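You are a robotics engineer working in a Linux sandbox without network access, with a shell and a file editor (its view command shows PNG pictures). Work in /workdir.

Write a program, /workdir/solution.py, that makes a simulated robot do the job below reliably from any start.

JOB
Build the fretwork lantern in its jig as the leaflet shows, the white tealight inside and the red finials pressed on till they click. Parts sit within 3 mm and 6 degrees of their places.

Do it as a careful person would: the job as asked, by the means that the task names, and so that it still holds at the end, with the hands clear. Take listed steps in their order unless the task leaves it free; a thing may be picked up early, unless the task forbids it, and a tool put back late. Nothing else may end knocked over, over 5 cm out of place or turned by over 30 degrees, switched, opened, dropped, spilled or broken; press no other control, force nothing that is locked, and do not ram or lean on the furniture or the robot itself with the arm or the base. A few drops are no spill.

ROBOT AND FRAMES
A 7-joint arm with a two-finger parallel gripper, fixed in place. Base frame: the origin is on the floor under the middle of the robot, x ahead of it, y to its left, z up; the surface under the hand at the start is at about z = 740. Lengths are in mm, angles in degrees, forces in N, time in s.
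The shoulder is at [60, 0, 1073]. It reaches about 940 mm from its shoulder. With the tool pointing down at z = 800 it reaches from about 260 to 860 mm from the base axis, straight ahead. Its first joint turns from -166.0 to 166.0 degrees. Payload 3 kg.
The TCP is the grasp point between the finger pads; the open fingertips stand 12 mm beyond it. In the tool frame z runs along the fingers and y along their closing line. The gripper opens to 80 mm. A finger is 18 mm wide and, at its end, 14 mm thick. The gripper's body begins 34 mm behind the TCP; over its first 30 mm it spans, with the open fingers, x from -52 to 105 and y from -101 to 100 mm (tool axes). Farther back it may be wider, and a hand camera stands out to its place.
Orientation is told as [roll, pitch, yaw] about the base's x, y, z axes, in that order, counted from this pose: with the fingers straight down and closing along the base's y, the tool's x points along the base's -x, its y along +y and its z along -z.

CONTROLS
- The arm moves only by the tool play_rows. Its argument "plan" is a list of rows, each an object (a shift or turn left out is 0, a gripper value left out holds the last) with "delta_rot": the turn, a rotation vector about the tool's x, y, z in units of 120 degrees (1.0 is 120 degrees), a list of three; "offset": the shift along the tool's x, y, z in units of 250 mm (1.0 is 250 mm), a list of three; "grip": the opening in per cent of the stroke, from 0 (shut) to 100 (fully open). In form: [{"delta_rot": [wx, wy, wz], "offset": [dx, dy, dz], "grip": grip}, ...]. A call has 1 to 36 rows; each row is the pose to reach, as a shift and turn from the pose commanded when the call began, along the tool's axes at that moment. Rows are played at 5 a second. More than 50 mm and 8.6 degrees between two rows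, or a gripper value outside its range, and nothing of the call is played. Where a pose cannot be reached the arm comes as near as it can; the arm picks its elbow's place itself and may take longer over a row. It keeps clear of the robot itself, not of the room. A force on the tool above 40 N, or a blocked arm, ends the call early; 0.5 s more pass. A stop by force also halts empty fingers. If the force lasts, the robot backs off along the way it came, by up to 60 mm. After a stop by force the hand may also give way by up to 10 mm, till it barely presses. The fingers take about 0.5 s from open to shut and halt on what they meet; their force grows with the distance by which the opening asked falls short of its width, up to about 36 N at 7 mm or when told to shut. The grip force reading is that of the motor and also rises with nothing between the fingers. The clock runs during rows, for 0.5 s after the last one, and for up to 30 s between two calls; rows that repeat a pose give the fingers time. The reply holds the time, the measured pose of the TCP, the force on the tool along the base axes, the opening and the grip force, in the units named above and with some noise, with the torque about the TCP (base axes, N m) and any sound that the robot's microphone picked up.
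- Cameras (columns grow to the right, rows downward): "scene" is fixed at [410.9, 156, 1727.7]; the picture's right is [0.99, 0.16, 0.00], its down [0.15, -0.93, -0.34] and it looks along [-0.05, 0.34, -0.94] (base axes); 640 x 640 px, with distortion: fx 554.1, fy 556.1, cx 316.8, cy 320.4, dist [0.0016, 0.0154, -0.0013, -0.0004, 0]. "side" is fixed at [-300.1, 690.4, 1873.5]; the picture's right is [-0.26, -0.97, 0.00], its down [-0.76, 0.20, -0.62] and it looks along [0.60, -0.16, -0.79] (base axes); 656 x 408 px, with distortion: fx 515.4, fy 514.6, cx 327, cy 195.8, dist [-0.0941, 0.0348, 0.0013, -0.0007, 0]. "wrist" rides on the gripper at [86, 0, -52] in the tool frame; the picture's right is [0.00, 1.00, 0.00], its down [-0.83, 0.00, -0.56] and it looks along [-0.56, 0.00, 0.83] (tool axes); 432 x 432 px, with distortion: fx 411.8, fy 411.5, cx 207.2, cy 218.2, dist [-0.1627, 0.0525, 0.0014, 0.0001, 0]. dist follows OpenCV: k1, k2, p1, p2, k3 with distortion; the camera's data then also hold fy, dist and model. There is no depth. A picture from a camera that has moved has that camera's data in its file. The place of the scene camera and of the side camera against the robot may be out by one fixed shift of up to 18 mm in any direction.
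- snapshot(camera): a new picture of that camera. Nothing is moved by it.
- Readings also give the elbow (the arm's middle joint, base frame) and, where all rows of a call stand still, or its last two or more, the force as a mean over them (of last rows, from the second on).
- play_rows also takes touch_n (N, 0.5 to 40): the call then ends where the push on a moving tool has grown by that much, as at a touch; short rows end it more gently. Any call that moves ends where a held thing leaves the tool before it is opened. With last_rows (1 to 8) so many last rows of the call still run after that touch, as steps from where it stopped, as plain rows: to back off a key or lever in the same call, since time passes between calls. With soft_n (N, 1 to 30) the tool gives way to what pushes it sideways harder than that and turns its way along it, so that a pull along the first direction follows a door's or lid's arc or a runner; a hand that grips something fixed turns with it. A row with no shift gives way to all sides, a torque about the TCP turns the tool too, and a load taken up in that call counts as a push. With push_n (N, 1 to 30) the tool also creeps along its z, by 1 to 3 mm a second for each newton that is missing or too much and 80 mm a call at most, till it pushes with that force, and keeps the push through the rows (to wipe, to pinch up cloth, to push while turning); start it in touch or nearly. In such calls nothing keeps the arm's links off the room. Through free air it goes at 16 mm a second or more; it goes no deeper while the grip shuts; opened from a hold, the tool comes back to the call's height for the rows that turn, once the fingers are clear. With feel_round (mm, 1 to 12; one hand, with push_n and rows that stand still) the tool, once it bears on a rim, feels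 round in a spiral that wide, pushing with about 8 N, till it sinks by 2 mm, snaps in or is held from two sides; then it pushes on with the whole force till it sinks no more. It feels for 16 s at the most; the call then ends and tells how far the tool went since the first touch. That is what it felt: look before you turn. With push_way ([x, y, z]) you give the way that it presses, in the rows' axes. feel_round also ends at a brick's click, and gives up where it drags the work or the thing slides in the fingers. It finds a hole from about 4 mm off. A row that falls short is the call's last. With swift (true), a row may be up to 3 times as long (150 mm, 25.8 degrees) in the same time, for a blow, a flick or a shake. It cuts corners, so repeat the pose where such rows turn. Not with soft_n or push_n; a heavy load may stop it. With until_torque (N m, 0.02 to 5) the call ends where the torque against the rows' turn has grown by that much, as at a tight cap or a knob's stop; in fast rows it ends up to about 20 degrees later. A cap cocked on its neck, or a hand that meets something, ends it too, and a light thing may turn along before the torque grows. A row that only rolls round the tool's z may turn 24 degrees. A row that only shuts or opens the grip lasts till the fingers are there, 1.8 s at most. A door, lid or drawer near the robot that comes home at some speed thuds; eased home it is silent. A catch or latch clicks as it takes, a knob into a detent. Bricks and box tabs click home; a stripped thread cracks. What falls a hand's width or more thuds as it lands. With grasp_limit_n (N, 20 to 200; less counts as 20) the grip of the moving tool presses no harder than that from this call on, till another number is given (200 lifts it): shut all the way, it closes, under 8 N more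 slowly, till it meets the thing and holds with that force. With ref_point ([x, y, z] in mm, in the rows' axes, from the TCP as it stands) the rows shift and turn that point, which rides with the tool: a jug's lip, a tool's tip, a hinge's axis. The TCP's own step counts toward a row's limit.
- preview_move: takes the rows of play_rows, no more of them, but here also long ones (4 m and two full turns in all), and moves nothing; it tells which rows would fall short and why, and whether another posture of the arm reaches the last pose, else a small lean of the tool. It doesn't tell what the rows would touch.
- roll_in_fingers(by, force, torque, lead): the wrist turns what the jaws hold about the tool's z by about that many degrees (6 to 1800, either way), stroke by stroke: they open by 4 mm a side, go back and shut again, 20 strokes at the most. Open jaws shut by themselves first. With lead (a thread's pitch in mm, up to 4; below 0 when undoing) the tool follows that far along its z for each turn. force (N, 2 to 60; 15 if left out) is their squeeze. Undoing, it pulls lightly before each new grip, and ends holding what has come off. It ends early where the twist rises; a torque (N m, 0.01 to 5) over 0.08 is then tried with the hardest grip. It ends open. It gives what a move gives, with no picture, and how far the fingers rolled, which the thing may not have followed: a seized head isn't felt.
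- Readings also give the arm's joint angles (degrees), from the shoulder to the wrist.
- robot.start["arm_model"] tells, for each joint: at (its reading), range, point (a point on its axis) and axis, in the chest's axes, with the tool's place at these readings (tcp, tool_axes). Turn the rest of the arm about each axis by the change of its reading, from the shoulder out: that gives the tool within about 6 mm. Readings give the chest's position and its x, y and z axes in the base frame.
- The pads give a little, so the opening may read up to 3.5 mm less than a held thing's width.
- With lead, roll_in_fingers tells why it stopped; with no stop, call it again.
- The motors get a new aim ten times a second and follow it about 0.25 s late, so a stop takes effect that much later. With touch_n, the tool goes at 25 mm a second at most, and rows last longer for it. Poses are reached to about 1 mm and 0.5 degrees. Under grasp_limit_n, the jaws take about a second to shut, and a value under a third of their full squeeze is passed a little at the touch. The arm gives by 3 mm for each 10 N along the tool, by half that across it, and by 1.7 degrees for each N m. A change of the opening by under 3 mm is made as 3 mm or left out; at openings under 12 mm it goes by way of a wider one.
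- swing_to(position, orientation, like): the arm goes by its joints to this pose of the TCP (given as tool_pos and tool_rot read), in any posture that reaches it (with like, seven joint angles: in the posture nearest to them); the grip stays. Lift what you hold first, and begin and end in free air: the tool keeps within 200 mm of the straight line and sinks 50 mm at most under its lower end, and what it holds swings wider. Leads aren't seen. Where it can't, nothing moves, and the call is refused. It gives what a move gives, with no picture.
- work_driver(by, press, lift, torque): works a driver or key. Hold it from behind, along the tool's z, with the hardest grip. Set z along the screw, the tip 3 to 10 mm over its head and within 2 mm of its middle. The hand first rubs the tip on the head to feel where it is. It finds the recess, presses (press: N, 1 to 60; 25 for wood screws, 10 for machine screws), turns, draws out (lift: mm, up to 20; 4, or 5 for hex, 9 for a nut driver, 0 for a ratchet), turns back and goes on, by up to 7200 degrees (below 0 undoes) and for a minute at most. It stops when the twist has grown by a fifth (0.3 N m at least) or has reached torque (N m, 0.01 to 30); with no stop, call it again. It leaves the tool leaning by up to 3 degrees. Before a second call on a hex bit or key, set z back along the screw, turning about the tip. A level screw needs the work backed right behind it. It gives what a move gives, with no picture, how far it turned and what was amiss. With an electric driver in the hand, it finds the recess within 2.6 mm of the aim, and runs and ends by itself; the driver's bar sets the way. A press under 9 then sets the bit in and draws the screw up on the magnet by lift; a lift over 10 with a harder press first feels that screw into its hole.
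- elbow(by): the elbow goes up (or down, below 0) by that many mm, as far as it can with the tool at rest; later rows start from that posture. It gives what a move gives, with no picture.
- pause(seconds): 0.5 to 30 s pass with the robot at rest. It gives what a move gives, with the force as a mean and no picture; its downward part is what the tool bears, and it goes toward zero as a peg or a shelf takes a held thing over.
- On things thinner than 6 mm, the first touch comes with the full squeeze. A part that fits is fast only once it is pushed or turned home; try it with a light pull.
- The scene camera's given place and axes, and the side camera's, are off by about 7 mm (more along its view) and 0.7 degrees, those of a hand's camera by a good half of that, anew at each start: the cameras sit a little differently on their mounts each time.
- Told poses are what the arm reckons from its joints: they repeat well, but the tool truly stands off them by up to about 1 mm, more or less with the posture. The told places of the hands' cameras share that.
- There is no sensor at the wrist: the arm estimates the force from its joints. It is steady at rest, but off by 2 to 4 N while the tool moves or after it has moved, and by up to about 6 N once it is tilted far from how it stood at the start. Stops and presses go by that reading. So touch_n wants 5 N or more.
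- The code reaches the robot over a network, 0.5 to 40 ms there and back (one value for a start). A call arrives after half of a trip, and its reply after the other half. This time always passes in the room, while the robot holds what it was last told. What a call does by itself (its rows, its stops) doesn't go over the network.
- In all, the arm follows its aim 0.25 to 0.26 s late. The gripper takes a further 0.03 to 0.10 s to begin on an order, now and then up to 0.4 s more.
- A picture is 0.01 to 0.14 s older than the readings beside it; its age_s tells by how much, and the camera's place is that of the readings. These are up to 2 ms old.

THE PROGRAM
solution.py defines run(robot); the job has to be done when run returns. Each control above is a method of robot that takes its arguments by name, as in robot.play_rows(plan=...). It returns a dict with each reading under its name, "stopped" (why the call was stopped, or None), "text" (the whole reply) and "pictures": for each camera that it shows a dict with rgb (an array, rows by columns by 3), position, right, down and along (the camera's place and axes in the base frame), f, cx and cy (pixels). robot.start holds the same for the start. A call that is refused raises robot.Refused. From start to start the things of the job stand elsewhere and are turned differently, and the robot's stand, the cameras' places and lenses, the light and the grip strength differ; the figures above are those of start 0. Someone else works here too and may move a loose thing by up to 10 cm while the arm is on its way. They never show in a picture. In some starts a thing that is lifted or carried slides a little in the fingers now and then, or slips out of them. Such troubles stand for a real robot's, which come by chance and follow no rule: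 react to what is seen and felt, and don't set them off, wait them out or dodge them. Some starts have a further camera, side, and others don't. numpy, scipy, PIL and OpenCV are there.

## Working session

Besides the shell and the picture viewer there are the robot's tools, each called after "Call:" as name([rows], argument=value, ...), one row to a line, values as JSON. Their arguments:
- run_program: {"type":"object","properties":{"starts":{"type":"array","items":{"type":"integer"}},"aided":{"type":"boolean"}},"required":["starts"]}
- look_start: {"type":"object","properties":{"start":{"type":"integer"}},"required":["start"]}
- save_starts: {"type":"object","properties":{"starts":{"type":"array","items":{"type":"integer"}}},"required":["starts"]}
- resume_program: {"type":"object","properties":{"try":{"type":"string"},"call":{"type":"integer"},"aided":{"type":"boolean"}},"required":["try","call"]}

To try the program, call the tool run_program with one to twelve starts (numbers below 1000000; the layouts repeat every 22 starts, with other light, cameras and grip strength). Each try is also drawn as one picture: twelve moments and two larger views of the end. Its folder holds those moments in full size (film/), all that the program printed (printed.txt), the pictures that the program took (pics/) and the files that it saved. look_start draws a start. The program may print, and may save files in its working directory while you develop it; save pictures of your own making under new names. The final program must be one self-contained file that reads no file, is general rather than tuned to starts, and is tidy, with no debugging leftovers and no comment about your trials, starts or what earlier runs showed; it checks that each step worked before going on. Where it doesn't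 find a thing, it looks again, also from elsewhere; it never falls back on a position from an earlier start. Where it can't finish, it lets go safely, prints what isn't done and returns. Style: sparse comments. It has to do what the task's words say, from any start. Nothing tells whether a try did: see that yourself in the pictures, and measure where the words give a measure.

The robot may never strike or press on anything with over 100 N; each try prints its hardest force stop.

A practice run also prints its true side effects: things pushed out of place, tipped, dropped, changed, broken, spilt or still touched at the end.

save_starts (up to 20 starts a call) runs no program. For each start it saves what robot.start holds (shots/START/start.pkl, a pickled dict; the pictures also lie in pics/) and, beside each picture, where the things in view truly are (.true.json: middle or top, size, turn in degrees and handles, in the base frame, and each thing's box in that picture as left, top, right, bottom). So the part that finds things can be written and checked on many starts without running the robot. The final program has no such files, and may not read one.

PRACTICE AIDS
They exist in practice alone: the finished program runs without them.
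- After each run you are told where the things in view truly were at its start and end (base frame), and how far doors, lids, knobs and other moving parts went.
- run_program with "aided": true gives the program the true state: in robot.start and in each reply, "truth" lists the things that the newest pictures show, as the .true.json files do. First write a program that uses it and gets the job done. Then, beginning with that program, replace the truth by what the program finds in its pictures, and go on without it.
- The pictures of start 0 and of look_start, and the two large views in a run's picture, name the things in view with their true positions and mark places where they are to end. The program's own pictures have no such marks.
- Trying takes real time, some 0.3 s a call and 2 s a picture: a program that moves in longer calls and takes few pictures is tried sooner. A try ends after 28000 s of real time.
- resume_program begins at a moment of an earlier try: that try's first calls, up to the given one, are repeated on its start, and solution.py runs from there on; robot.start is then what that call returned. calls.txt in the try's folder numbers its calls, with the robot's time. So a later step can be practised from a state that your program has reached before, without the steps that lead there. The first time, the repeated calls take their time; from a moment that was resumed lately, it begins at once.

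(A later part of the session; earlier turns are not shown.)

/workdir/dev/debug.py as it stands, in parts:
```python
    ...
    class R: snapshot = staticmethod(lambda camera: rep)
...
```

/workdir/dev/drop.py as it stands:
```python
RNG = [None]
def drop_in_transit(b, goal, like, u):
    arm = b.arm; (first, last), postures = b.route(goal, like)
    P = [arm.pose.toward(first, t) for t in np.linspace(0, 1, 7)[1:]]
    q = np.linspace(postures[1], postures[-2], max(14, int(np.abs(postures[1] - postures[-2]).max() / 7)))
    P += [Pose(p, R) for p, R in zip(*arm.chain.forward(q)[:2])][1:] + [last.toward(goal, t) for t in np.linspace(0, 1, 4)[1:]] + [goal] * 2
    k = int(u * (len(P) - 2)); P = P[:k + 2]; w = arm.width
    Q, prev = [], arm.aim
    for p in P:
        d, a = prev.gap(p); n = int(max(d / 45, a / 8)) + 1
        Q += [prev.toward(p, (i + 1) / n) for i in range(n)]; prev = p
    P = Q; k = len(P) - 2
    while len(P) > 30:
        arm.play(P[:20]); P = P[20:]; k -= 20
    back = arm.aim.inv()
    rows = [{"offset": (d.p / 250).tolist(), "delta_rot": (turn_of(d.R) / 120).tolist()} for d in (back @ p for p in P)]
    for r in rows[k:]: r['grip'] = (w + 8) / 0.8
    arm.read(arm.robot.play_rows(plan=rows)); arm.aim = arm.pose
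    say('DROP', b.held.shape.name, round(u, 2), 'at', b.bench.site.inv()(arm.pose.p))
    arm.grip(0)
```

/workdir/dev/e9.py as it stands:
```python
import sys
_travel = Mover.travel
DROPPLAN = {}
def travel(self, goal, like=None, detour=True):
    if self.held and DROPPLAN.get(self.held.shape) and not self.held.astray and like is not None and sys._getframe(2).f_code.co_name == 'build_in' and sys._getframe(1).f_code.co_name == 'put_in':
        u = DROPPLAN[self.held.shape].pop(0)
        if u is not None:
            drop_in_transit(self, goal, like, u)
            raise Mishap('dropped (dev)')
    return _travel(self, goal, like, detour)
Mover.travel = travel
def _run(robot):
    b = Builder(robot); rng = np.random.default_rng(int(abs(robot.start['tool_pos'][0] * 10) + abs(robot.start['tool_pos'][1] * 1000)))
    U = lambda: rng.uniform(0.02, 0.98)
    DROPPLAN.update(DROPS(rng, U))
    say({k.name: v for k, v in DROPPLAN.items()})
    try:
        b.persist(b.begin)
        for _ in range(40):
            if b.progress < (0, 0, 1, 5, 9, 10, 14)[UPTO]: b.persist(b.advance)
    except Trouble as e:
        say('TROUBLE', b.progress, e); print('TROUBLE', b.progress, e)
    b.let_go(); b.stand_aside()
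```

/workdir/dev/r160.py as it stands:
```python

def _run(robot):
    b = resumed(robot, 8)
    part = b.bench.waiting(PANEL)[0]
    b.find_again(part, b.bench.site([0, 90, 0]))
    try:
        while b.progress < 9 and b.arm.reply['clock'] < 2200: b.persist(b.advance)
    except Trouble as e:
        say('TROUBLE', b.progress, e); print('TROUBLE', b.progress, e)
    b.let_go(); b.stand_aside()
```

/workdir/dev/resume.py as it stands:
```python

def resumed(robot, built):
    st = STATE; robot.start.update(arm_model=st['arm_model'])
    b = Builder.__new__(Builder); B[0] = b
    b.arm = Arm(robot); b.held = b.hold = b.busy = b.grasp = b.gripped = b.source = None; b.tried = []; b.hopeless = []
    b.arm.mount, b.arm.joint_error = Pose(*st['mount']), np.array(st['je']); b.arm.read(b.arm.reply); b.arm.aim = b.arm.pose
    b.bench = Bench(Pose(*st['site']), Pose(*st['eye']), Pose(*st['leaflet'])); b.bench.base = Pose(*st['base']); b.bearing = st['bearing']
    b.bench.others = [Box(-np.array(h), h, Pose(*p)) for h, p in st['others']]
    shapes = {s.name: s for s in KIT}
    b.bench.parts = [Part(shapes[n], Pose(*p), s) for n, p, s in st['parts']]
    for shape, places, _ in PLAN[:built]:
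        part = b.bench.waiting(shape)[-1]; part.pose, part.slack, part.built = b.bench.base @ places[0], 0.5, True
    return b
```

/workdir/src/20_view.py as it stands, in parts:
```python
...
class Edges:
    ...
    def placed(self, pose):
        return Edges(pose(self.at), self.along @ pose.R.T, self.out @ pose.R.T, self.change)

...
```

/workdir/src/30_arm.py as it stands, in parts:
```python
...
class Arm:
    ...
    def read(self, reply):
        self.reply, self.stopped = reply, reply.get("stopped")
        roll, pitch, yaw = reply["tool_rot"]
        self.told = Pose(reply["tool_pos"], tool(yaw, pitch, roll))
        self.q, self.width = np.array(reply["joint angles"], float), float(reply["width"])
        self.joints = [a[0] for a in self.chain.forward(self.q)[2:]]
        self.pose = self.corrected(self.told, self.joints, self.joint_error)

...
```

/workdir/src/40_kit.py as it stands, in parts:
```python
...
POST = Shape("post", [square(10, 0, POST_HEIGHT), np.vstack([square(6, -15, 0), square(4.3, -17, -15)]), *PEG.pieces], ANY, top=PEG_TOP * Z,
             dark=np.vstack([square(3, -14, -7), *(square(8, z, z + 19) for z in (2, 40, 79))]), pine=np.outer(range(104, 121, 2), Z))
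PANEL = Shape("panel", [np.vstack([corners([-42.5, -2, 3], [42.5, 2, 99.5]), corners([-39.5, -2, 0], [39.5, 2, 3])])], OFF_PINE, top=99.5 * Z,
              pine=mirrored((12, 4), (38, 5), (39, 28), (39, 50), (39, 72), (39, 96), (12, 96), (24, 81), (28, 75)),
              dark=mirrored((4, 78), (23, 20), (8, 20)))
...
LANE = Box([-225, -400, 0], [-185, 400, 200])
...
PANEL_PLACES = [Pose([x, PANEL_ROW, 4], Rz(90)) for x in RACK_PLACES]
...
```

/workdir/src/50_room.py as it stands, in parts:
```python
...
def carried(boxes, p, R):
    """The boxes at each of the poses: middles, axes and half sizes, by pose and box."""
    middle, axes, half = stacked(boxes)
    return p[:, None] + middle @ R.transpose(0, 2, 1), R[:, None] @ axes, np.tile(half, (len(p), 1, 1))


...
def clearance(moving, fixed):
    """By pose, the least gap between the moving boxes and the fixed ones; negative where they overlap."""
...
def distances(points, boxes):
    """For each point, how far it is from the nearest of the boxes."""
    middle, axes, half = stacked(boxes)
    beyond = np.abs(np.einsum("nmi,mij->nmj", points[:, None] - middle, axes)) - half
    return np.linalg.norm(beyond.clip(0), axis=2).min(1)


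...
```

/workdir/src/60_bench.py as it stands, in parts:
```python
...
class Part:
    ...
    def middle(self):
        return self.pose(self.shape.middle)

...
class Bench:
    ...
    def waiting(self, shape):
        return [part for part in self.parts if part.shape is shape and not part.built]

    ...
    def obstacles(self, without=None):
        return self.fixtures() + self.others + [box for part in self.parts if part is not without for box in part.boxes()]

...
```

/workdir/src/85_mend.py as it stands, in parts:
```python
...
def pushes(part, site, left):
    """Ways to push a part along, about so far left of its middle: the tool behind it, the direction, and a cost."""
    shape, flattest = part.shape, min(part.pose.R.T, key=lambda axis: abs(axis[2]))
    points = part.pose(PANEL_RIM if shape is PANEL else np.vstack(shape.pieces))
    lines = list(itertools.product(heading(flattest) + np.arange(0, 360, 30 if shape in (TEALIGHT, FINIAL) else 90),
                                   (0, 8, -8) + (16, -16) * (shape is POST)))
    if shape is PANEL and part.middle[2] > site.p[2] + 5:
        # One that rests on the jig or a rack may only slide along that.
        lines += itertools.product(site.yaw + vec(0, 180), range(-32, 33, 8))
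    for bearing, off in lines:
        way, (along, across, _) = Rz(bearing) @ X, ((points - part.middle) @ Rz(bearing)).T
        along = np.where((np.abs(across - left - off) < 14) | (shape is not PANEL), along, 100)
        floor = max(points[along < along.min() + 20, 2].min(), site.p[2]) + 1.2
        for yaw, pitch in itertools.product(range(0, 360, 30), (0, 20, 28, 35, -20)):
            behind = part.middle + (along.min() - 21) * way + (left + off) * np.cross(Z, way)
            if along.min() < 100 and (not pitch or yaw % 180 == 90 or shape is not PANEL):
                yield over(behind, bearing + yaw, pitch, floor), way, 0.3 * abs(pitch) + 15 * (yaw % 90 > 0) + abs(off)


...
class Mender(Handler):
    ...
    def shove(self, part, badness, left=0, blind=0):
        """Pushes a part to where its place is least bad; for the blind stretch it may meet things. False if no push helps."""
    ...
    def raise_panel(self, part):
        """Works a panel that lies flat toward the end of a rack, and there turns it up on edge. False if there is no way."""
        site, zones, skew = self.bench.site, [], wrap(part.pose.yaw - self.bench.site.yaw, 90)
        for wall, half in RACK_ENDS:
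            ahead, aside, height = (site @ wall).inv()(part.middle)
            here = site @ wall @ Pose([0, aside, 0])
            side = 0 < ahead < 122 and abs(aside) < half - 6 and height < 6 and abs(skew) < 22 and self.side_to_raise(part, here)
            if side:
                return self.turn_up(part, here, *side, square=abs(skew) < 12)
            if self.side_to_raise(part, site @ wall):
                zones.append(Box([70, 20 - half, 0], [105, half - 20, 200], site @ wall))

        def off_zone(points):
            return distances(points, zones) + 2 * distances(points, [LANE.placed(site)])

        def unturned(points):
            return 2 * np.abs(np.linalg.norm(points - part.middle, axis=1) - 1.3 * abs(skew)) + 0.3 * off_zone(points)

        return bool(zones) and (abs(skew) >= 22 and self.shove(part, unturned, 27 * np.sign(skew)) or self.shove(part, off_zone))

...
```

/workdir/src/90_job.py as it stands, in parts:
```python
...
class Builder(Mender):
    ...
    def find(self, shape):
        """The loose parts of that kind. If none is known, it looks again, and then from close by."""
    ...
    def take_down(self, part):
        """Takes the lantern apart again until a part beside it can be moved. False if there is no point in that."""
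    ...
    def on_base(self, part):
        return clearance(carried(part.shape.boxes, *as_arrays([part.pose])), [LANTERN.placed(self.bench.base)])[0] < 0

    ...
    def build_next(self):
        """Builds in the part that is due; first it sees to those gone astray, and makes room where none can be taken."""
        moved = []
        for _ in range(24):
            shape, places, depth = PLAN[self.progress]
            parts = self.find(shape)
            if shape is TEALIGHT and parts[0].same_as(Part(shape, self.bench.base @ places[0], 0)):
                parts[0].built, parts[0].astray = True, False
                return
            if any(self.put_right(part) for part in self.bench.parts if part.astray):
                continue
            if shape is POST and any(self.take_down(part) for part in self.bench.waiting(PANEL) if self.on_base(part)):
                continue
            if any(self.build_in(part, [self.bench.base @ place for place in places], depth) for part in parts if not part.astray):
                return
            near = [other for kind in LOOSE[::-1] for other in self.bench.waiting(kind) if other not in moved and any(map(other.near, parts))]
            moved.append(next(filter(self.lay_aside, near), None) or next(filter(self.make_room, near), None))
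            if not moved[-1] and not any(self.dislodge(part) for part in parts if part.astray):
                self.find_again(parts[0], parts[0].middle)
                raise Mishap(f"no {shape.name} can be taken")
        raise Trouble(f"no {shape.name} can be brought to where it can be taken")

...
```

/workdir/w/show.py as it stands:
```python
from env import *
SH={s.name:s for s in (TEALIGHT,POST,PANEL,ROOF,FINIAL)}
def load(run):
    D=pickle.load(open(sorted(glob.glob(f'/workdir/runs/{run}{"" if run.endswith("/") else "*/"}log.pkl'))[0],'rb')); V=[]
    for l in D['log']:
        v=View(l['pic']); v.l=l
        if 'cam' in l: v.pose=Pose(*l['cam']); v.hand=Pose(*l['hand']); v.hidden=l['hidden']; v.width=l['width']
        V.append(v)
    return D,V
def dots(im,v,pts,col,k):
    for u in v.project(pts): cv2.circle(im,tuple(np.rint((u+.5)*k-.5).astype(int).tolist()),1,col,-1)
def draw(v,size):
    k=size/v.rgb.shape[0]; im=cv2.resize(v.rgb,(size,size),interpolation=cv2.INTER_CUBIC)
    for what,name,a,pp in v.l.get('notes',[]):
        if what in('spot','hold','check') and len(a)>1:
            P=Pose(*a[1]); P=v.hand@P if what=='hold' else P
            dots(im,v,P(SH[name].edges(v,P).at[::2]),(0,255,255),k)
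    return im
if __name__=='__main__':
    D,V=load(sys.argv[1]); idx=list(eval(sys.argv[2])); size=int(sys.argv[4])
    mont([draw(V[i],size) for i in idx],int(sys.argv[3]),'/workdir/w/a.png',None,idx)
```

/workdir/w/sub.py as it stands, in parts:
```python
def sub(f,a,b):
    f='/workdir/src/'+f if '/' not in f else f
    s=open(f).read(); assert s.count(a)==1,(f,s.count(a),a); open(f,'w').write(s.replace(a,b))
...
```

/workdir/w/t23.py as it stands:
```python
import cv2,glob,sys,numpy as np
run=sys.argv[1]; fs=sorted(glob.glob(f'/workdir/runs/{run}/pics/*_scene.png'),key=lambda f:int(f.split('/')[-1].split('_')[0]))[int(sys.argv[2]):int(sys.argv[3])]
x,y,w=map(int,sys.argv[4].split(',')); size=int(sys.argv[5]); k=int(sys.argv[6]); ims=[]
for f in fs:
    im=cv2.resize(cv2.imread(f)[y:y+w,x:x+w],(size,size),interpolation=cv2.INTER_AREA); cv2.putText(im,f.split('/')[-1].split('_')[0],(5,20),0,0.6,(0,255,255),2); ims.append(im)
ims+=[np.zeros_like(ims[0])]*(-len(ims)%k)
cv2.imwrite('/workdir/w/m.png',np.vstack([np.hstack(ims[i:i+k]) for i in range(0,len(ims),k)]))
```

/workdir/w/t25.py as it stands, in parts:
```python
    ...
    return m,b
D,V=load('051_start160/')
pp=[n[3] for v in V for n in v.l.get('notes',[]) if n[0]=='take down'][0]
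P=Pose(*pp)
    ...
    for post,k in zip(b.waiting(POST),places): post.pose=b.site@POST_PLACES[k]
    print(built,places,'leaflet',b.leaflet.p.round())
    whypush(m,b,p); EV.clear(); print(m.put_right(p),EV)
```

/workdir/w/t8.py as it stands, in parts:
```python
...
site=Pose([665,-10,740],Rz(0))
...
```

```bash
cd /workdir && sed -n 14,62p runs/054_start160/notes.txt | grep -v tracked | cut -c1-170; python3 w/t23.py 054_start160 4 10 200,120,300 400 3
```

```text
 589.8 #21 lowered panel [ 0.04 -0.4  -0.25] z 834.3 F [ 0.1 -0.7  0.6] 
 600.1 #23 spot post 0.84 moved [-0.08  0.07 -0.  ] 0.0 site [-48.17  48.02  22.  ] 
 606.9 #23 grip post 19.7 F 33.9 [ 0.4  0.4 -1.2] err [-0.38 -0.3   0.15  0.    0.41  0.25] rot [ 0.  0. 90.] q [  9.  22.   0. 124.  -1.  34. -80.]
 618.9 #26 lowered post [ 0.13 -0.18  0.3 ] z 856.5 F [-0.5 -1.1  1.1] 
 624.2 #28 grooves post [0.73 0.73 0.25 0.11] z 930.4 F [ 1.9 -1.1  0.2] 
 628.4 #29 spot post 0.86 moved [ 0.33 -0.52 -0.  ] 0.3 site [48.25 47.44 22.  ] 
 635.1 #29 grip post 19.7 F 34.3 [-2.2 -0.9 -0.5] err [ 0.44 -0.08 -0.59 -0.1   0.01  0.07] rot [ 0.  0. 90.] q [  6.  35.   1. 102.  -1.  44. -82.]
 646.5 #32 lowered post [0.33 0.05 0.43] z 857.3 F [-1.4  0.2  2.9] 
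 651.5 #34 grooves post [0.76 0.64 0.09 0.19] z 931.2 F [-0.6 -0.5 -1.6] 
 656.3 #35 spot post 0.76 moved [-0.69  0.08  0.  ] 0.1 site [-48.77 -47.97  22.  ] 
 665.9 #35 grip post 19.7 F 34.2 [ 0.9 -1.8 -0.4] err [ 0.9  -0.52  0.56  0.31  0.1  -0.13] rot [-0.  0.  0.] q [  0.  21.  -1. 126.   0.  33.  -1.]
 678.9 #38 lowered post [ 0.53 -0.19 -0.17] z 855.7 F [-2.2 -0.5  3.8] 
 684.3 #40 grooves post [0.99 0.79 0.12 0.1 ] z 931.4 F [-1.9 -2.3 -2.7] 
 688.9 #41 spot post 0.84 moved [-0.45 -0.16 -0.  ] 0.3 site [ 47.47 -48.2   22.  ] 
 695.5 #41 grip post 19.7 F 33.5 [ 0.9 -1.5 -0.7] err [-0.06  0.01 -0.39  0.01  0.1   0.1 ] rot [0. 0. 0.] q [ -0.  34.  -1. 104.   1.  43.  -1.]
 707.7 #44 lowered post [0.37 0.31 0.21] z 856.8 F [-1.4 -1.3  2.4] 
 713.2 #46 grooves post [0.78 0.87 0.1  0.2 ] z 931.3 F [-1.5  0.3 -1.2] 
 717.9 #47 spot post 0.77 moved [ 0.25 -0.31  0.  ] 0.5 site [ 28.63 170.28  22.  ] 
 724.4 #47 grip post 19.7 F 34.1 [-0.3 -0.1 -0.4] err [-0.4   0.03  0.1   0.01  0.1   0.08] rot [ 0.  0. -1.] q [18. 36.  0. 99. -0. 45. 19.]
 737.4 #50 lowered post [ 0.51 -0.45 -0.11] z 856.3 F [-0.7  0.5  2.2] 
 739.9 #52 check post 0.70 [-0.73 -0.2  -0.47]
 745.7 #53 spot post 0.85 moved [ 0.17 -0.38  0.  ] 0.4 site [-27.25 170.26  22.  ] 
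 752.3 #53 grip post 19.7 F 33.9 [-0.4 -0.3 -0.8] err [-0.28  0.05  0.03  0.01  0.1  -0.04] rot [ 0.  0. -0.] q [ 20.  28.  -0. 113.   0.  39.  20.]
 765.5 #56 lowered post [ 0.13 -0.25 -0.03] z 856.2 F [-1.2 -0.5  0.2] STOP
 768.0 #58 check post 1.00 [ 0.25  0.14 -0.21]
 774.2 #59 spot post 0.87 moved [-0.09 -0.07  0.  ] 0.3 site [ 84.21 170.48  22.  ] 
 781.7 #59 grip post 19.7 F 33.7 [-1.  -0.9 -0.9] err [-0.53 -0.02  0.58  0.   -0.29 -0.03] rot [ 0. -0. 90.] q [ 15.  45.   2.  84.  -2.  51. -72.]
 792.6 #62 lowered post [1.01 1.02 6.47] z 862.3 F [-2.2 -0.4  1.8] STOP
 803.1 #63 press post None [ 0.49 -0.96  5.39] z 901.8 F [ 0.2 -1.   0.5] STOP
 808.9 #63 press post None [0.69 0.24 4.49] z 900.9 F [-0.5 -1.4  0.6] STOP
 810.6 #63 MISHAP  the post does not sit in its place z 961.5 F [-2.  -0.7 -2.4] 
 810.6 #64 let go  z 961.5 F [-2.  -0.7 -2.4] 
 832.4 #68 looked for  post 0.8873239436619719 [52.75 43.69 76.87] [ 0.07 -0.07  1.  ] z 1080.4 F [-0.8 -1.4 -1.9] 
 859.6 #72 looked for  post 0.8765008576329331 [52.74 43.41 76.58] [ 0.07 -0.07  0.99] z 1011.2 F [ 0.4  0.1 -0.3] 
 877.2 #73 spot post 0.90 moved [ 0.07 -0.19  0.18] 0.1 site [49.25 46.73 27.02] 
 884.2 #73 grip post 19.7 F 33.9 [-1.  -0.3 -0.4] err [ 0.38 -0.67 -0.1   0.1   0.01  0.03] rot [ 4.  0. 90.] q [  5.  37.   2.  96.  -1.  51. -83.]
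 891.1 #76 lowered post [-1.18  3.16 33.64] z 890.2 F [-0.4 -2.4 -3.9] STOP
 894.4 #76 lowered post [ 0.32 -0.88 35.04] z 891.6 F [-1.9 -0.3 -2.6] STOP
 897.8 #76 lowered post [-0.17  0.31 34.53] z 891.1 F [ 0.2 -0.1 -0.2] STOP
 901.1 #76 lowered post [-0.28 -0.69 33.14] z 889.7 F [-0.7  0.5 -2.9] STOP
 904.3 #76 lowered post [ 0.22  0.71 34.84] z 891.4 F [ 0.3 -1.7 -2.5] STOP
 907.4 #76 lowered post [-0.38 -1.2  39.64] z 896.2 F [ 0.5  0.3 -2.9] STOP
 908.4 #76 MISHAP  the post does not go in z 911.8 F [ 0.9 -2.3 -3.1] 
 908.4 #77 let go post z 911.8 F [ 0.9 -2.3 -3.1] 
 941.3 #81 looked for  post 0.45539906103286387 [  5.94 176.12  49.96] [-0.28 -0.74  0.61] z 1080.1 F [-0.1 -0.2 -0.3] 
```

View /workdir/w/m.png

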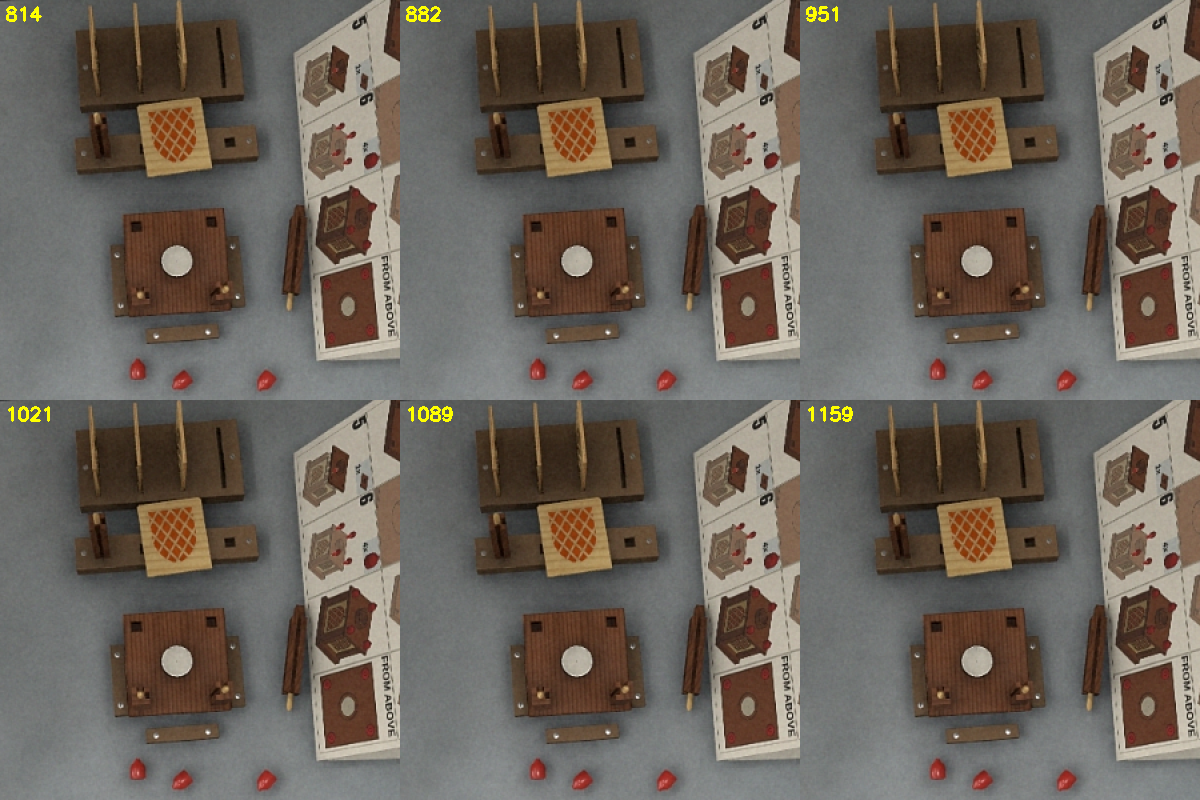

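```bash
cd /workdir && sed -i "s#D,V=load('051_start160/')#D,V=load(sys.argv[1])#" w/t25.py && cat >> w/t25.py <<'EOF'
    obs=b.obstacles(p); sh=np.outer(range(0,181,20),b.site.R@-X); print('   moved',clearance(carried(p.shape.boxes,P.p+sh+3*Z,np.tile(P.R,(10,1,1))),obs).round(1))
EOF
python3 w/t25.py 054_start160/ | grep -v "^   \["
```

```text
8 () leaflet [178.  89.  -0.]
  starts 3
False ['[8pa(-5,89) NO]']
   moved [ -1.5 -18.4 -23.3 -16.5  -7.9  -1.5  -1.5   6.1  24.1  40. ]
4 (0,) leaflet [178.  89.  -0.]
  starts 3
True ['[4pa(-5,89) NO]', 'push[-5. 89.]by[-28.  -0.]']
   moved [-1.5 -1.5 -1.5 -1.5 -1.5 -1.5 -1.5  6.1 24.1 40. ]
4 (3,) leaflet [178.  89.  -0.]
  starts 0
False ['[4pa(-5,89) NO]']
   moved [-1.5 -1.5 -1.5 -1.5 -1.5 -1.5 -1.5  6.1 24.1 40. ]
3 (0, 3) leaflet [178.  89.  -0.]
  starts 29
True ['[3pa(-5,89) NO]', 'push[-5. 89.]by[-48.  -0.]']
   moved [-1.5 -1.5 -1.5 -1.5 -1.5 -1.5 -1.5  6.1 24.1 40. ]
3 (0, 1) leaflet [178.  89.  -0.]
  starts 77
True ['[3pa(-5,89) NO]', 'push[-5. 89.]by[-48.  -0.]']
   moved [-1.5 -1.5 -1.5 -1.5 -1.5 -1.5 -1.5  6.1 24.1 40. ]
```

```bash
cd /workdir && python3 - <<'EOF'
s=open('/workdir/w/t25.py').read()
s=s.replace("    print(built,places,","    for pan,k in zip(b.waiting(PANEL)[1:],range(3)): pan.pose=b.site@PANEL_PLACES[k]\n    print(built,places,")
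open('/workdir/w/t25.py','w').write(s)
EOF
python3 w/t25.py 054_start160/ | grep -e True -e False; cat > w/ed.py <<'EOF'
from sub import *
sub('90_job.py','''            if shape is POST and any(self.take_down(part) for part in self.bench.waiting(PANEL) if self.on_base(part)):
                continue
''','')
sub('90_job.py','''            parts = self.find(shape)
''','''            parts = [part for part in self.bench.waiting(PANEL) if shape is POST and self.on_base(part)] or self.find(shape)
''')
sub('85_mend.py','''        def off_zone(points):
            return distances(points, zones) + 2 * distances(points, [LANE.placed(site)])
''','''        def off_lane(points):
            return 2 * distances(points, [LANE.placed(site)])

        def off_zone(points):
            return distances(points, zones) + off_lane(points)
''')
sub('85_mend.py','''        return bool(zones) and (abs(skew)''','''        if part.middle[2] > self.bench.table + 6 and self.shove(part, off_lane):
            return True
        return bool(zones) and (abs(skew)''')
sub('85_mend.py','part.middle[2] > site.p[2] + 5:','part.middle[2] > site.p[2] + 6:')
EOF
cd w && python3 ed.py; cd ..; echo after; python3 w/t25.py 054_start160/ | grep -e True -e False; ./mk dev/s160.py dev/resume.py dev/r160.py
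```

```text
False ['[8pa(-5,89) NO]']
False ['[4pa(-5,89) NO]']
False ['[4pa(-5,89) NO]']
False ['[3pa(-5,89) NO]']
False ['[3pa(-5,89) NO]']
after
False ['[8pa(-5,89) NO]']
True ['[4pa(-5,89) NO]', 'push[-5. 89.]by[-28.  -0.]']
False ['[4pa(-5,89) NO]']
True ['[3pa(-5,89) NO]', 'push[-5. 89.]by[-188.   -0.]']
True ['[3pa(-5,89) NO]', 'push[-5. 89.]by[-188.   -0.]']
1853 solution.py
```

Call:
resume_program(try="049_start160", call=308)

```text
start 160: the program ran to its end; ended at 1270 s after 508 calls; force stops 0; side effects: none; picture: runs/055_start160/film.png
truly, at the start (base frame, mm): white tealight middle [888.0, -290.0, 748.0], turned -87.0 degrees; lantern roof middle [535.0, -259.0, 755.0], turned -57.0 degrees; grooved post middle [581.0, 210.0, 815.0], turned -90.0 degrees; fretwork panel middle [581.0, 330.0, 794.0], turned -90.0 degrees; grooved post middle [637.0, 210.0, 815.0], turned 0.0 degrees; fretwork panel middle [637.0, 330.0, 794.0], turned -90.0 degrees; grooved post middle [693.0, 210.0, 815.0], turned 0.0 degrees; fretwork panel middle [693.0, 330.0, 794.0], turned -90.0 degrees; grooved post middle [749.0, 210.0, 815.0], turned -90.0 degrees; fretwork panel middle [749.0, 330.0, 794.0], turned -90.0 degrees; red finial middle [763.0, -104.0, 750.0], turned -139.0 degrees; red finial middle [658.0, -95.0, 750.0], turned -161.0 degrees; red finial middle [721.0, -277.0, 750.0], turned 145.0 degrees; red finial middle [606.0, -75.0, 750.0], turned 91.0 degrees; lantern base middle [665.0, 40.0, 751.0], turned -90.0 degrees
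truly, at the end (base frame, mm): white tealight middle [664.0, 40.0, 763.0], turned 56.0 degrees; lantern roof middle [535.0, -259.0, 755.0], turned -57.0 degrees; grooved post middle [616.0, 87.0, 814.0], turned -88.0 degrees; fretwork panel middle [665.0, -9.0, 812.0], turned -179.0 degrees; grooved post middle [713.0, 88.0, 814.0], turned -180.0 degrees; fretwork panel middle [665.0, 88.0, 812.0], turned 180.0 degrees; grooved post middle [617.0, -9.0, 814.0], turned 0.0 degrees; fretwork panel middle [617.0, 38.0, 812.0], turned -90.0 degrees; grooved post middle [713.0, -8.0, 814.0], turned 91.0 degrees; fretwork panel middle [713.0, 39.0, 812.0], turned -90.0 degrees; red finial middle [763.0, -104.0, 750.0], turned -139.0 degrees; red finial middle [658.0, -95.0, 750.0], turned -161.0 degrees; red finial middle [721.0, -277.0, 750.0], turned 145.0 degrees; red finial middle [606.0, -75.0, 750.0], turned 91.0 degrees
clock 1269.6 real 497 MB 280
```

```bash
cd /workdir && cat > w/nt.sh <<'EOF'
grep -v -e tracked -e " spot " -e " grip " -e lowered -e grooves -e "let go" runs/$1/notes.txt | cut -c1-130 | sed 's/ z [0-9.]* F .*//; s/\(0\.[0-9][0-9]\)[0-9]*/\1/' | awk '/looked for/{h=$0;next} {if(h)print h; h=""; print} END{if(h)print h}' | head -${2:-60}
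EOF
bash w/nt.sh 055_start160
```

```text
 490.8 #7 looked for  panel 0.90 [-5.37 88.93 21.12] [ 0.4  -0.84  0.37]
 490.8 #7 take down panel 8
 641.0 #28 push panel [ 61.8  104.93  28.59] [-28.  -0.   0.] [ -0. -20. -90.]
 692.5 #36 looked for  panel 0.91 [-17.54  91.19  17.26] [ 0.26 -0.93  0.25]
 692.5 #36 take down panel 4
 742.7 #42 push panel [53.54 83.19 26.89] [-188.   -0.    0.] [ 0. -0. 90.]
 803.2 #50 looked for  panel 0.91 [-107.98   97.4     2.72] [-0.03 -1.    0.01]
 838.0 #56 check post 0.96 [-0.01  0.05 -0.34]
 863.2 #62 check post 1.00 [ 0.3   0.35 -0.62]
 879.7 #63 push panel [-44.26 103.77  15.55] [-87.97   2.25   0.  ] [ -0. -20. -91.]
 933.7 #71 looked for  panel 0.86 [-187.16   91.17    2.32] [ 0.13 -0.99  0.02]
 952.5 #71 push panel [-178.17   20.96   14.06] [-11.17  87.29   0.  ] [-0. -0.  7.]
1004.4 #79 looked for  panel 0.86 [-196.82  171.77    2.58] [ 0.12 -0.99  0.02]
1020.2 #79 push panel [-266.98  171.77   13.2 ] [52.98 -0.    0.  ] [  0.   0. -90.]
1024.4 #79 at wall panel 84.19002421656984 6.873458172064602
1077.2 #87 looked for  panel 0.83 [-122.25  168.81   42.86] [-0. -1. -0.]
1170.3 #101 check panel 0.62 [0.25 0.13 0.19]
1201.3 #107 check panel 0.62 [ 0.21 -0.12  0.22]
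1232.8 #113 check panel 0.66 [ 0.19 -0.12 -0.9 ]
1263.6 #119 check panel 0.71 [-1.15 -0.41  1.3 ]
```

```bash
cd /workdir && cp -r src src_v12 && cat > dev/p5.py <<'EOF'
UPTO = 4
def DROPS(rng, U):
    return {PANEL: [None] * rng.integers(4) + [rng.uniform(0.35, 0.8)]}
EOF
./mk dev/drop.py dev/e9.py dev/p5.py
```

```text
1874 solution.py
```

Call:
run_program(starts=[0,3,5,8,11,13,16,19])

```text
start 0: the program ran to its end; ended at 4668 s after 2521 calls; force stops 2, the hardest at 40 N; side effects: none; picture: runs/056_start0/film.png
truly, at the start (base frame, mm): white tealight middle [694.0, 299.0, 748.0], turned 72.0 degrees; lantern roof middle [386.0, 349.0, 755.0], turned -155.0 degrees; grooved post middle [298.0, 595.0, 815.0], turned -45.0 degrees; fretwork panel middle [213.0, 680.0, 794.0], turned -45.0 degrees; grooved post middle [337.0, 634.0, 815.0], turned 45.0 degrees; fretwork panel middle [252.0, 719.0, 794.0], turned -45.0 degrees; grooved post middle [377.0, 674.0, 815.0], turned 45.0 degrees; fretwork panel middle [292.0, 759.0, 794.0], turned -45.0 degrees; grooved post middle [416.0, 713.0, 815.0], turned -45.0 degrees; fretwork panel middle [332.0, 798.0, 794.0], turned -45.0 degrees; red finial middle [506.0, 663.0, 750.0], turned -91.0 degrees; red finial middle [727.0, 419.0, 750.0], turned -39.0 degrees; red finial middle [694.0, 491.0, 750.0], turned 142.0 degrees; red finial middle [746.0, 456.0, 750.0], turned 116.0 degrees
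truly, at the end (base frame, mm): white tealight middle [479.0, 534.0, 763.0], turned 88.0 degrees; lantern roof middle [362.0, 385.0, 755.0], turned -167.0 degrees; grooved post middle [410.0, 533.0, 814.0], turned -44.0 degrees; fretwork panel middle [183.0, 571.0, 742.0], turned 129.0 degrees; grooved post middle [478.0, 601.0, 814.0], turned -135.0 degrees; fretwork panel middle [182.0, 585.0, 746.0], turned -54.0 degrees; grooved post middle [478.0, 466.0, 814.0], turned 45.0 degrees; fretwork panel middle [512.0, 567.0, 812.0], turned -44.0 degrees; grooved post middle [546.0, 534.0, 814.0], turned 135.0 degrees; fretwork panel middle [512.0, 500.0, 812.0], turned 46.0 degrees; red finial middle [272.0, 442.0, 750.0], turned 0.0 degrees; red finial middle [727.0, 419.0, 750.0], turned -39.0 degrees; red finial middle [694.0, 491.0, 750.0], turned 142.0 degrees; red finial middle [746.0, 456.0, 750.0], turned 116.0 degrees
TROUBLE 7 no panel can be taken
clock 4668.3 real 3024 MB 745

start 3: the program ran to its end; ended at 729 s after 496 calls; force stops 0; side effects: none; picture: runs/056_start3/film.png
truly, at the start (base frame, mm): white tealight middle [867.0, -153.0, 748.0], turned -66.0 degrees; lantern roof middle [678.0, -155.0, 755.0], turned -176.0 degrees; grooved post middle [581.0, 260.0, 815.0], turned -90.0 degrees; fretwork panel middle [581.0, 380.0, 794.0], turned -90.0 degrees; grooved post middle [637.0, 260.0, 815.0], turned 0.0 degrees; fretwork panel middle [637.0, 380.0, 794.0], turned -90.0 degrees; grooved post middle [693.0, 260.0, 815.0], turned 0.0 degrees; fretwork panel middle [693.0, 380.0, 794.0], turned -90.0 degrees; grooved post middle [749.0, 260.0, 815.0], turned -90.0 degrees; fretwork panel middle [749.0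, 380.0, 794.0], turned -90.0 degrees; red finial middle [787.0, -227.0, 750.0], turned 71.0 degrees; red finial middle [522.0, 11.0, 750.0], turned -43.0 degrees; red finial middle [837.0, -256.0, 750.0], turned -172.0 degrees; red finial middle [645.0, -11.0, 750.0], turned -148.0 degrees; lantern base middle [665.0, 90.0, 751.0], turned -90.0 degrees
truly, at the end (base frame, mm): white tealight middle [664.0, 90.0, 763.0], turned -62.0 degrees; lantern roof middle [678.0, -155.0, 755.0], turned -176.0 degrees; grooved post middle [616.0, 138.0, 814.0], turned -90.0 degrees; fretwork panel middle [664.0, 138.0, 812.0], turned 180.0 degrees; grooved post middle [713.0, 138.0, 814.0], turned -180.0 degrees; fretwork panel middle [617.0, 90.0, 812.0], turned -90.0 degrees; grooved post middle [617.0, 42.0, 814.0], turned 0.0 degrees; fretwork panel middle [713.0, 91.0, 812.0], turned -90.0 degrees; grooved post middle [713.0, 42.0, 814.0], turned 90.0 degrees; fretwork panel middle [665.0, 43.0, 812.0], turned -180.0 degrees; red finial middle [787.0, -227.0, 750.0], turned 71.0 degrees; red finial middle [522.0, 11.0, 750.0], turned -43.0 degrees; red finial middle [837.0, -256.0, 750.0], turned -172.0 degrees; red finial middle [526.0, -69.0, 750.0], turned -41.0 degrees
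clock 729.1 real 594 MB 294

start 5: the program ran to its end; ended at 555 s after 430 calls; force stops 0; side effects: none; picture: runs/056_start5/film.png
truly, at the start (base frame, mm): white tealight middle [699.0, -334.0, 748.0], turned -98.0 degrees; lantern roof middle [512.0, 23.0, 755.0], turned 29.0 degrees; grooved post middle [631.0, 160.0, 815.0], turned -90.0 degrees; fretwork panel middle [631.0, 280.0, 794.0], turned -90.0 degrees; grooved post middle [687.0, 160.0, 815.0], turned 0.0 degrees; fretwork panel middle [687.0, 280.0, 794.0], turned -90.0 degrees; grooved post middle [743.0, 160.0, 815.0], turned 0.0 degrees; fretwork panel middle [743.0, 280.0, 794.0], turned -90.0 degrees; grooved post middle [799.0, 160.0, 815.0], turned -90.0 degrees; fretwork panel middle [799.0, 280.0, 794.0], turned -90.0 degrees; red finial middle [804.0, -240.0, 750.0], turned 24.0 degrees; red finial middle [822.0, 102.0, 750.0], turned 177.0 degrees; red finial middle [690.0, -111.0, 750.0], turned -10.0 degrees; red finial middle [889.0, -279.0, 750.0], turned -57.0 degrees
truly, at the end (base frame, mm): white tealight middle [715.0, -9.0, 763.0], turned -57.0 degrees; lantern roof middle [512.0, 23.0, 755.0], turned 29.0 degrees; grooved post middle [667.0, 38.0, 814.0], turned -90.0 degrees; fretwork panel middle [715.0, 39.0, 812.0], turned 180.0 degrees; grooved post middle [763.0, 39.0, 814.0], turned -180.0 degrees; fretwork panel middle [667.0, -10.0, 812.0], turned -90.0 degrees; grooved post middle [667.0, -58.0, 814.0], turned 1.0 degrees; fretwork panel middle [763.0, -9.0, 812.0], turned -90.0 degrees; grooved post middle [763.0, -57.0, 814.0], turned 91.0 degrees; fretwork panel middle [715.0, -57.0, 812.0], turned -180.0 degrees;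 red finial middle [804.0, -240.0, 750.0], turned 24.0 degrees; red finial middle [578.0, -86.0, 750.0], turned -82.0 degrees; red finial middle [571.0, -215.0, 750.0], turned -120.0 degrees; red finial middle [468.0, -171.0, 750.0], turned 179.0 degrees
clock 555.0 real 451 MB 263

start 8: the program ran to its end; ended at 1001 s after 635 calls; force stops 0; side effects: none; picture: runs/056_start8/film.png
truly, at the start (base frame, mm): white tealight middle [901.0, -231.0, 748.0], turned 4.0 degrees; lantern roof middle [621.0, -167.0, 755.0], turned -87.0 degrees; grooved post middle [581.0, 210.0, 815.0], turned -90.0 degrees; fretwork panel middle [581.0, 330.0, 794.0], turned -90.0 degrees; grooved post middle [637.0, 210.0, 815.0], turned 0.0 degrees; fretwork panel middle [637.0, 330.0, 794.0], turned -90.0 degrees; grooved post middle [693.0, 210.0, 815.0], turned 0.0 degrees; fretwork panel middle [693.0, 330.0, 794.0], turned -90.0 degrees; grooved post middle [749.0, 210.0, 815.0], turned -90.0 degrees; fretwork panel middle [749.0, 330.0, 794.0], turned -90.0 degrees; red finial middle [752.0, -181.0, 750.0], turned -21.0 degrees; red finial middle [501.0, 48.0, 750.0], turned -91.0 degrees; red finial middle [752.0, -287.0, 750.0], turned 175.0 degrees; red finial middle [525.0, -24.0, 750.0], turned 127.0 degrees; lantern base middle [665.0, 40.0, 751.0], turned -90.0 degrees
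truly, at the end (base frame, mm): white tealight middle [666.0, 41.0, 763.0], turned 179.0 degrees; lantern roof middle [621.0, -167.0, 755.0], turned -87.0 degrees; grooved post middle [618.0, 89.0, 814.0], turned -90.0 degrees; fretwork panel middle [666.0, 89.0, 812.0], turned 179.0 degrees; grooved post middle [714.0, 88.0, 814.0], turned 180.0 degrees; fretwork panel middle [618.0, 41.0, 812.0], turned -90.0 degrees; grooved post middle [617.0, -8.0, 814.0], turned 0.0 degrees; fretwork panel middle [714.0, 40.0, 812.0], turned -91.0 degrees; grooved post middle [713.0, -8.0, 814.0], turned 90.0 degrees; fretwork panel middle [665.0, -8.0, 812.0], turned 180.0 degrees; red finial middle [752.0, -181.0, 750.0], turned -21.0 degrees; red finial middle [501.0, 48.0, 750.0], turned -91.0 degrees; red finial middle [752.0, -287.0, 750.0], turned 175.0 degrees; red finial middle [525.0, -24.0, 750.0], turned 127.0 degrees
clock 1001.3 real 793 MB 323

start 11: the program ran to its end; ended at 967 s after 606 calls; force stops 0; side effects: ln panel2 on the floor; picture: runs/056_start11/film.png
truly, at the start (base frame, mm): white tealight middle [786.0, -40.0, 748.0], turned 177.0 degrees; lantern roof middle [535.0, -36.0, 755.0], turned 123.0 degrees; grooved post middle [581.0, 310.0, 815.0], turned -90.0 degrees; fretwork panel middle [581.0, 430.0, 794.0], turned -90.0 degrees; grooved post middle [637.0, 310.0, 815.0], turned 0.0 degrees; fretwork panel middle [637.0, 430.0, 794.0], turned -90.0 degrees; grooved post middle [693.0, 310.0, 815.0], turned 0.0 degrees; fretwork panel middle [693.0, 430.0, 794.0], turned -90.0 degrees; grooved post middle [749.0, 310.0, 815.0], turned -90.0 degrees; fretwork panel middle [749.0, 430.0, 794.0], turned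 -90.0 degrees; red finial middle [539.0, 236.0, 750.0], turned 150.0 degrees; red finial middle [698.0, -131.0, 750.0], turned 62.0 degrees; red finial middle [838.0, -239.0, 750.0], turned -148.0 degrees; red finial middle [714.0, -61.0, 750.0], turned -40.0 degrees
truly, at the end (base frame, mm): white tealight middle [665.0, 140.0, 763.0], turned -178.0 degrees; lantern roof middle [535.0, -36.0, 755.0], turned 123.0 degrees; grooved post middle [617.0, 188.0, 814.0], turned -90.0 degrees; fretwork panel middle [617.0, 140.0, 812.0], turned -90.0 degrees; grooved post middle [713.0, 188.0, 814.0], turned -180.0 degrees; fretwork panel middle [713.0, 141.0, 812.0], turned -90.0 degrees; grooved post middle [617.0, 92.0, 814.0], turned 0.0 degrees; fretwork panel middle [717.0, 363.0, 2.0], turned 93.0 degrees; grooved post middle [713.0, 92.0, 814.0], turned 90.0 degrees; fretwork panel middle [665.0, 92.0, 812.0], turned 0.0 degrees; red finial middle [539.0, 236.0, 750.0], turned 150.0 degrees; red finial middle [698.0, -131.0, 750.0], turned 62.0 degrees; red finial middle [838.0, -239.0, 750.0], turned -148.0 degrees; red finial middle [714.0, -61.0, 750.0], turned -40.0 degrees
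TROUBLE 8 a panel is nowhere to be seen
clock 967.3 real 764 MB 359

start 13: the program ran to its end; ended at 1181 s after 693 calls; force stops 1, the hardest at 40 N; side effects: none; picture: runs/056_start13/film.png
truly, at the start (base frame, mm): white tealight middle [752.0, -154.0, 748.0], turned 0.0 degrees; lantern roof middle [598.0, -181.0, 755.0], turned 126.0 degrees; grooved post middle [581.0, 210.0, 815.0], turned -90.0 degrees; fretwork panel middle [581.0, 330.0, 794.0], turned -90.0 degrees; grooved post middle [637.0, 210.0, 815.0], turned 0.0 degrees; fretwork panel middle [637.0, 330.0, 794.0], turned -90.0 degrees; grooved post middle [693.0, 210.0, 815.0], turned 0.0 degrees; fretwork panel middle [693.0, 330.0, 794.0], turned -90.0 degrees; grooved post middle [749.0, 210.0, 815.0], turned -90.0 degrees; fretwork panel middle [749.0, 330.0, 794.0], turned -90.0 degrees; red finial middle [564.0, -52.0, 750.0], turned 136.0 degrees; red finial middle [724.0, -229.0, 750.0], turned 15.0 degrees; red finial middle [885.0, -172.0, 750.0], turned 146.0 degrees; red finial middle [786.0, -231.0, 750.0], turned -173.0 degrees
truly, at the end (base frame, mm): white tealight middle [664.0, 40.0, 763.0], turned 11.0 degrees; lantern roof middle [598.0, -181.0, 755.0], turned 126.0 degrees; grooved post middle [617.0, 88.0, 814.0], turned -89.0 degrees; fretwork panel middle [665.0, 88.0, 812.0], turned 180.0 degrees; grooved post middle [713.0, 88.0, 814.0], turned -179.0 degrees; fretwork panel middle [616.0, 39.0, 812.0], turned -90.0 degrees; grooved post middle [617.0, -8.0, 814.0], turned 0.0 degrees; fretwork panel middle [713.0, 40.0, 812.0], turned -90.0 degrees; grooved post middle [713.0, -8.0, 814.0], turned 90.0 degrees; fretwork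 panel middle [665.0, -8.0, 812.0], turned -180.0 degrees; red finial middle [564.0, -52.0, 750.0], turned 136.0 degrees; red finial middle [724.0, -229.0, 750.0], turned 15.0 degrees; red finial middle [455.0, -84.0, 750.0], turned -33.0 degrees; red finial middle [786.0, -231.0, 750.0], turned -173.0 degrees
clock 1180.7 real 892 MB 346

start 16: the program ran to its end; ended at 2171 s after 1118 calls; force stops 0; side effects: none; picture: runs/056_start16/film.png
truly, at the start (base frame, mm): white tealight middle [536.0, 8.0, 748.0], turned 157.0 degrees; lantern roof middle [573.0, -121.0, 755.0], turned 22.0 degrees; grooved post middle [581.0, 260.0, 815.0], turned -90.0 degrees; fretwork panel middle [581.0, 380.0, 794.0], turned -90.0 degrees; grooved post middle [637.0, 260.0, 815.0], turned 0.0 degrees; fretwork panel middle [637.0, 380.0, 794.0], turned -90.0 degrees; grooved post middle [693.0, 260.0, 815.0], turned 0.0 degrees; fretwork panel middle [693.0, 380.0, 794.0], turned -90.0 degrees; grooved post middle [749.0, 260.0, 815.0], turned -90.0 degrees; fretwork panel middle [749.0, 380.0, 794.0], turned -90.0 degrees; red finial middle [778.0, -240.0, 750.0], turned 73.0 degrees; red finial middle [802.0, 80.0, 750.0], turned 168.0 degrees; red finial middle [692.0, -38.0, 750.0], turned 135.0 degrees; red finial middle [739.0, -37.0, 750.0], turned 123.0 degrees
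truly, at the end (base frame, mm): white tealight middle [665.0, 90.0, 763.0], turned 160.0 degrees; lantern roof middle [573.0, -121.0, 755.0], turned 22.0 degrees; grooved post middle [617.0, 138.0, 814.0], turned -90.0 degrees; fretwork panel middle [596.0, 154.0, 782.0], turned 125.0 degrees; grooved post middle [713.0, 138.0, 814.0], turned 180.0 degrees; fretwork panel middle [617.0, 90.0, 812.0], turned -90.0 degrees; grooved post middle [617.0, 42.0, 814.0], turned 0.0 degrees; fretwork panel middle [713.0, 90.0, 812.0], turned -90.0 degrees; grooved post middle [713.0, 42.0, 814.0], turned 90.0 degrees; fretwork panel middle [665.0, 43.0, 812.0], turned -180.0 degrees; red finial middle [778.0, -240.0, 750.0], turned 73.0 degrees; red finial middle [524.0, 53.0, 750.0], turned 135.0 degrees; red finial middle [692.0, -38.0, 750.0], turned 135.0 degrees; red finial middle [739.0, -37.0, 750.0], turned 123.0 degrees
TROUBLE 8 no panel can be brought to where it can be taken
clock 2170.7 real 1435 MB 451

start 19: the program ran to its end; ended at 548 s after 413 calls; force stops 0; side effects: none; picture: runs/056_start19/film.png
truly, at the start (base frame, mm): white tealight middle [697.0, 468.0, 748.0], turned -148.0 degrees; lantern roof middle [396.0, 355.0, 755.0], turned 93.0 degrees; grooved post middle [298.0, 595.0, 815.0], turned -45.0 degrees; fretwork panel middle [213.0, 680.0, 794.0], turned -45.0 degrees; grooved post middle [337.0, 634.0, 815.0], turned 45.0 degrees; fretwork panel middle [252.0, 719.0, 794.0], turned -45.0 degrees; grooved post middle [377.0, 674.0, 815.0], turned 45.0 degrees; fretwork panel middle [292.0, 759.0, 794.0], turned -45.0 degrees; grooved post middle [416.0, 713.0, 815.0], turned -45.0 degrees; fretwork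 panel middle [332.0, 798.0, 794.0], turned -45.0 degrees; red finial middle [605.0, 484.0, 750.0], turned 174.0 degrees; red finial middle [488.0, 699.0, 750.0], turned 10.0 degrees; red finial middle [587.0, 577.0, 750.0], turned 93.0 degrees; red finial middle [586.0, 266.0, 750.0], turned -124.0 degrees
truly, at the end (base frame, mm): white tealight middle [477.0, 534.0, 763.0], turned -124.0 degrees; lantern roof middle [396.0, 355.0, 755.0], turned 93.0 degrees; grooved post middle [409.0, 534.0, 814.0], turned -45.0 degrees; fretwork panel middle [444.0, 568.0, 812.0], turned -136.0 degrees; grooved post middle [477.0, 602.0, 814.0], turned -135.0 degrees; fretwork panel middle [443.0, 501.0, 812.0], turned -45.0 degrees; grooved post middle [477.0, 466.0, 814.0], turned 45.0 degrees; fretwork panel middle [511.0, 567.0, 812.0], turned -45.0 degrees; grooved post middle [545.0, 534.0, 814.0], turned 135.0 degrees; fretwork panel middle [511.0, 500.0, 812.0], turned 44.0 degrees; red finial middle [605.0, 484.0, 750.0], turned 174.0 degrees; red finial middle [129.0, 524.0, 750.0], turned -166.0 degrees; red finial middle [277.0, 438.0, 750.0], turned 33.0 degrees; red finial middle [586.0, 266.0, 750.0], turned -124.0 degrees
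clock 547.9 real 439 MB 261
```

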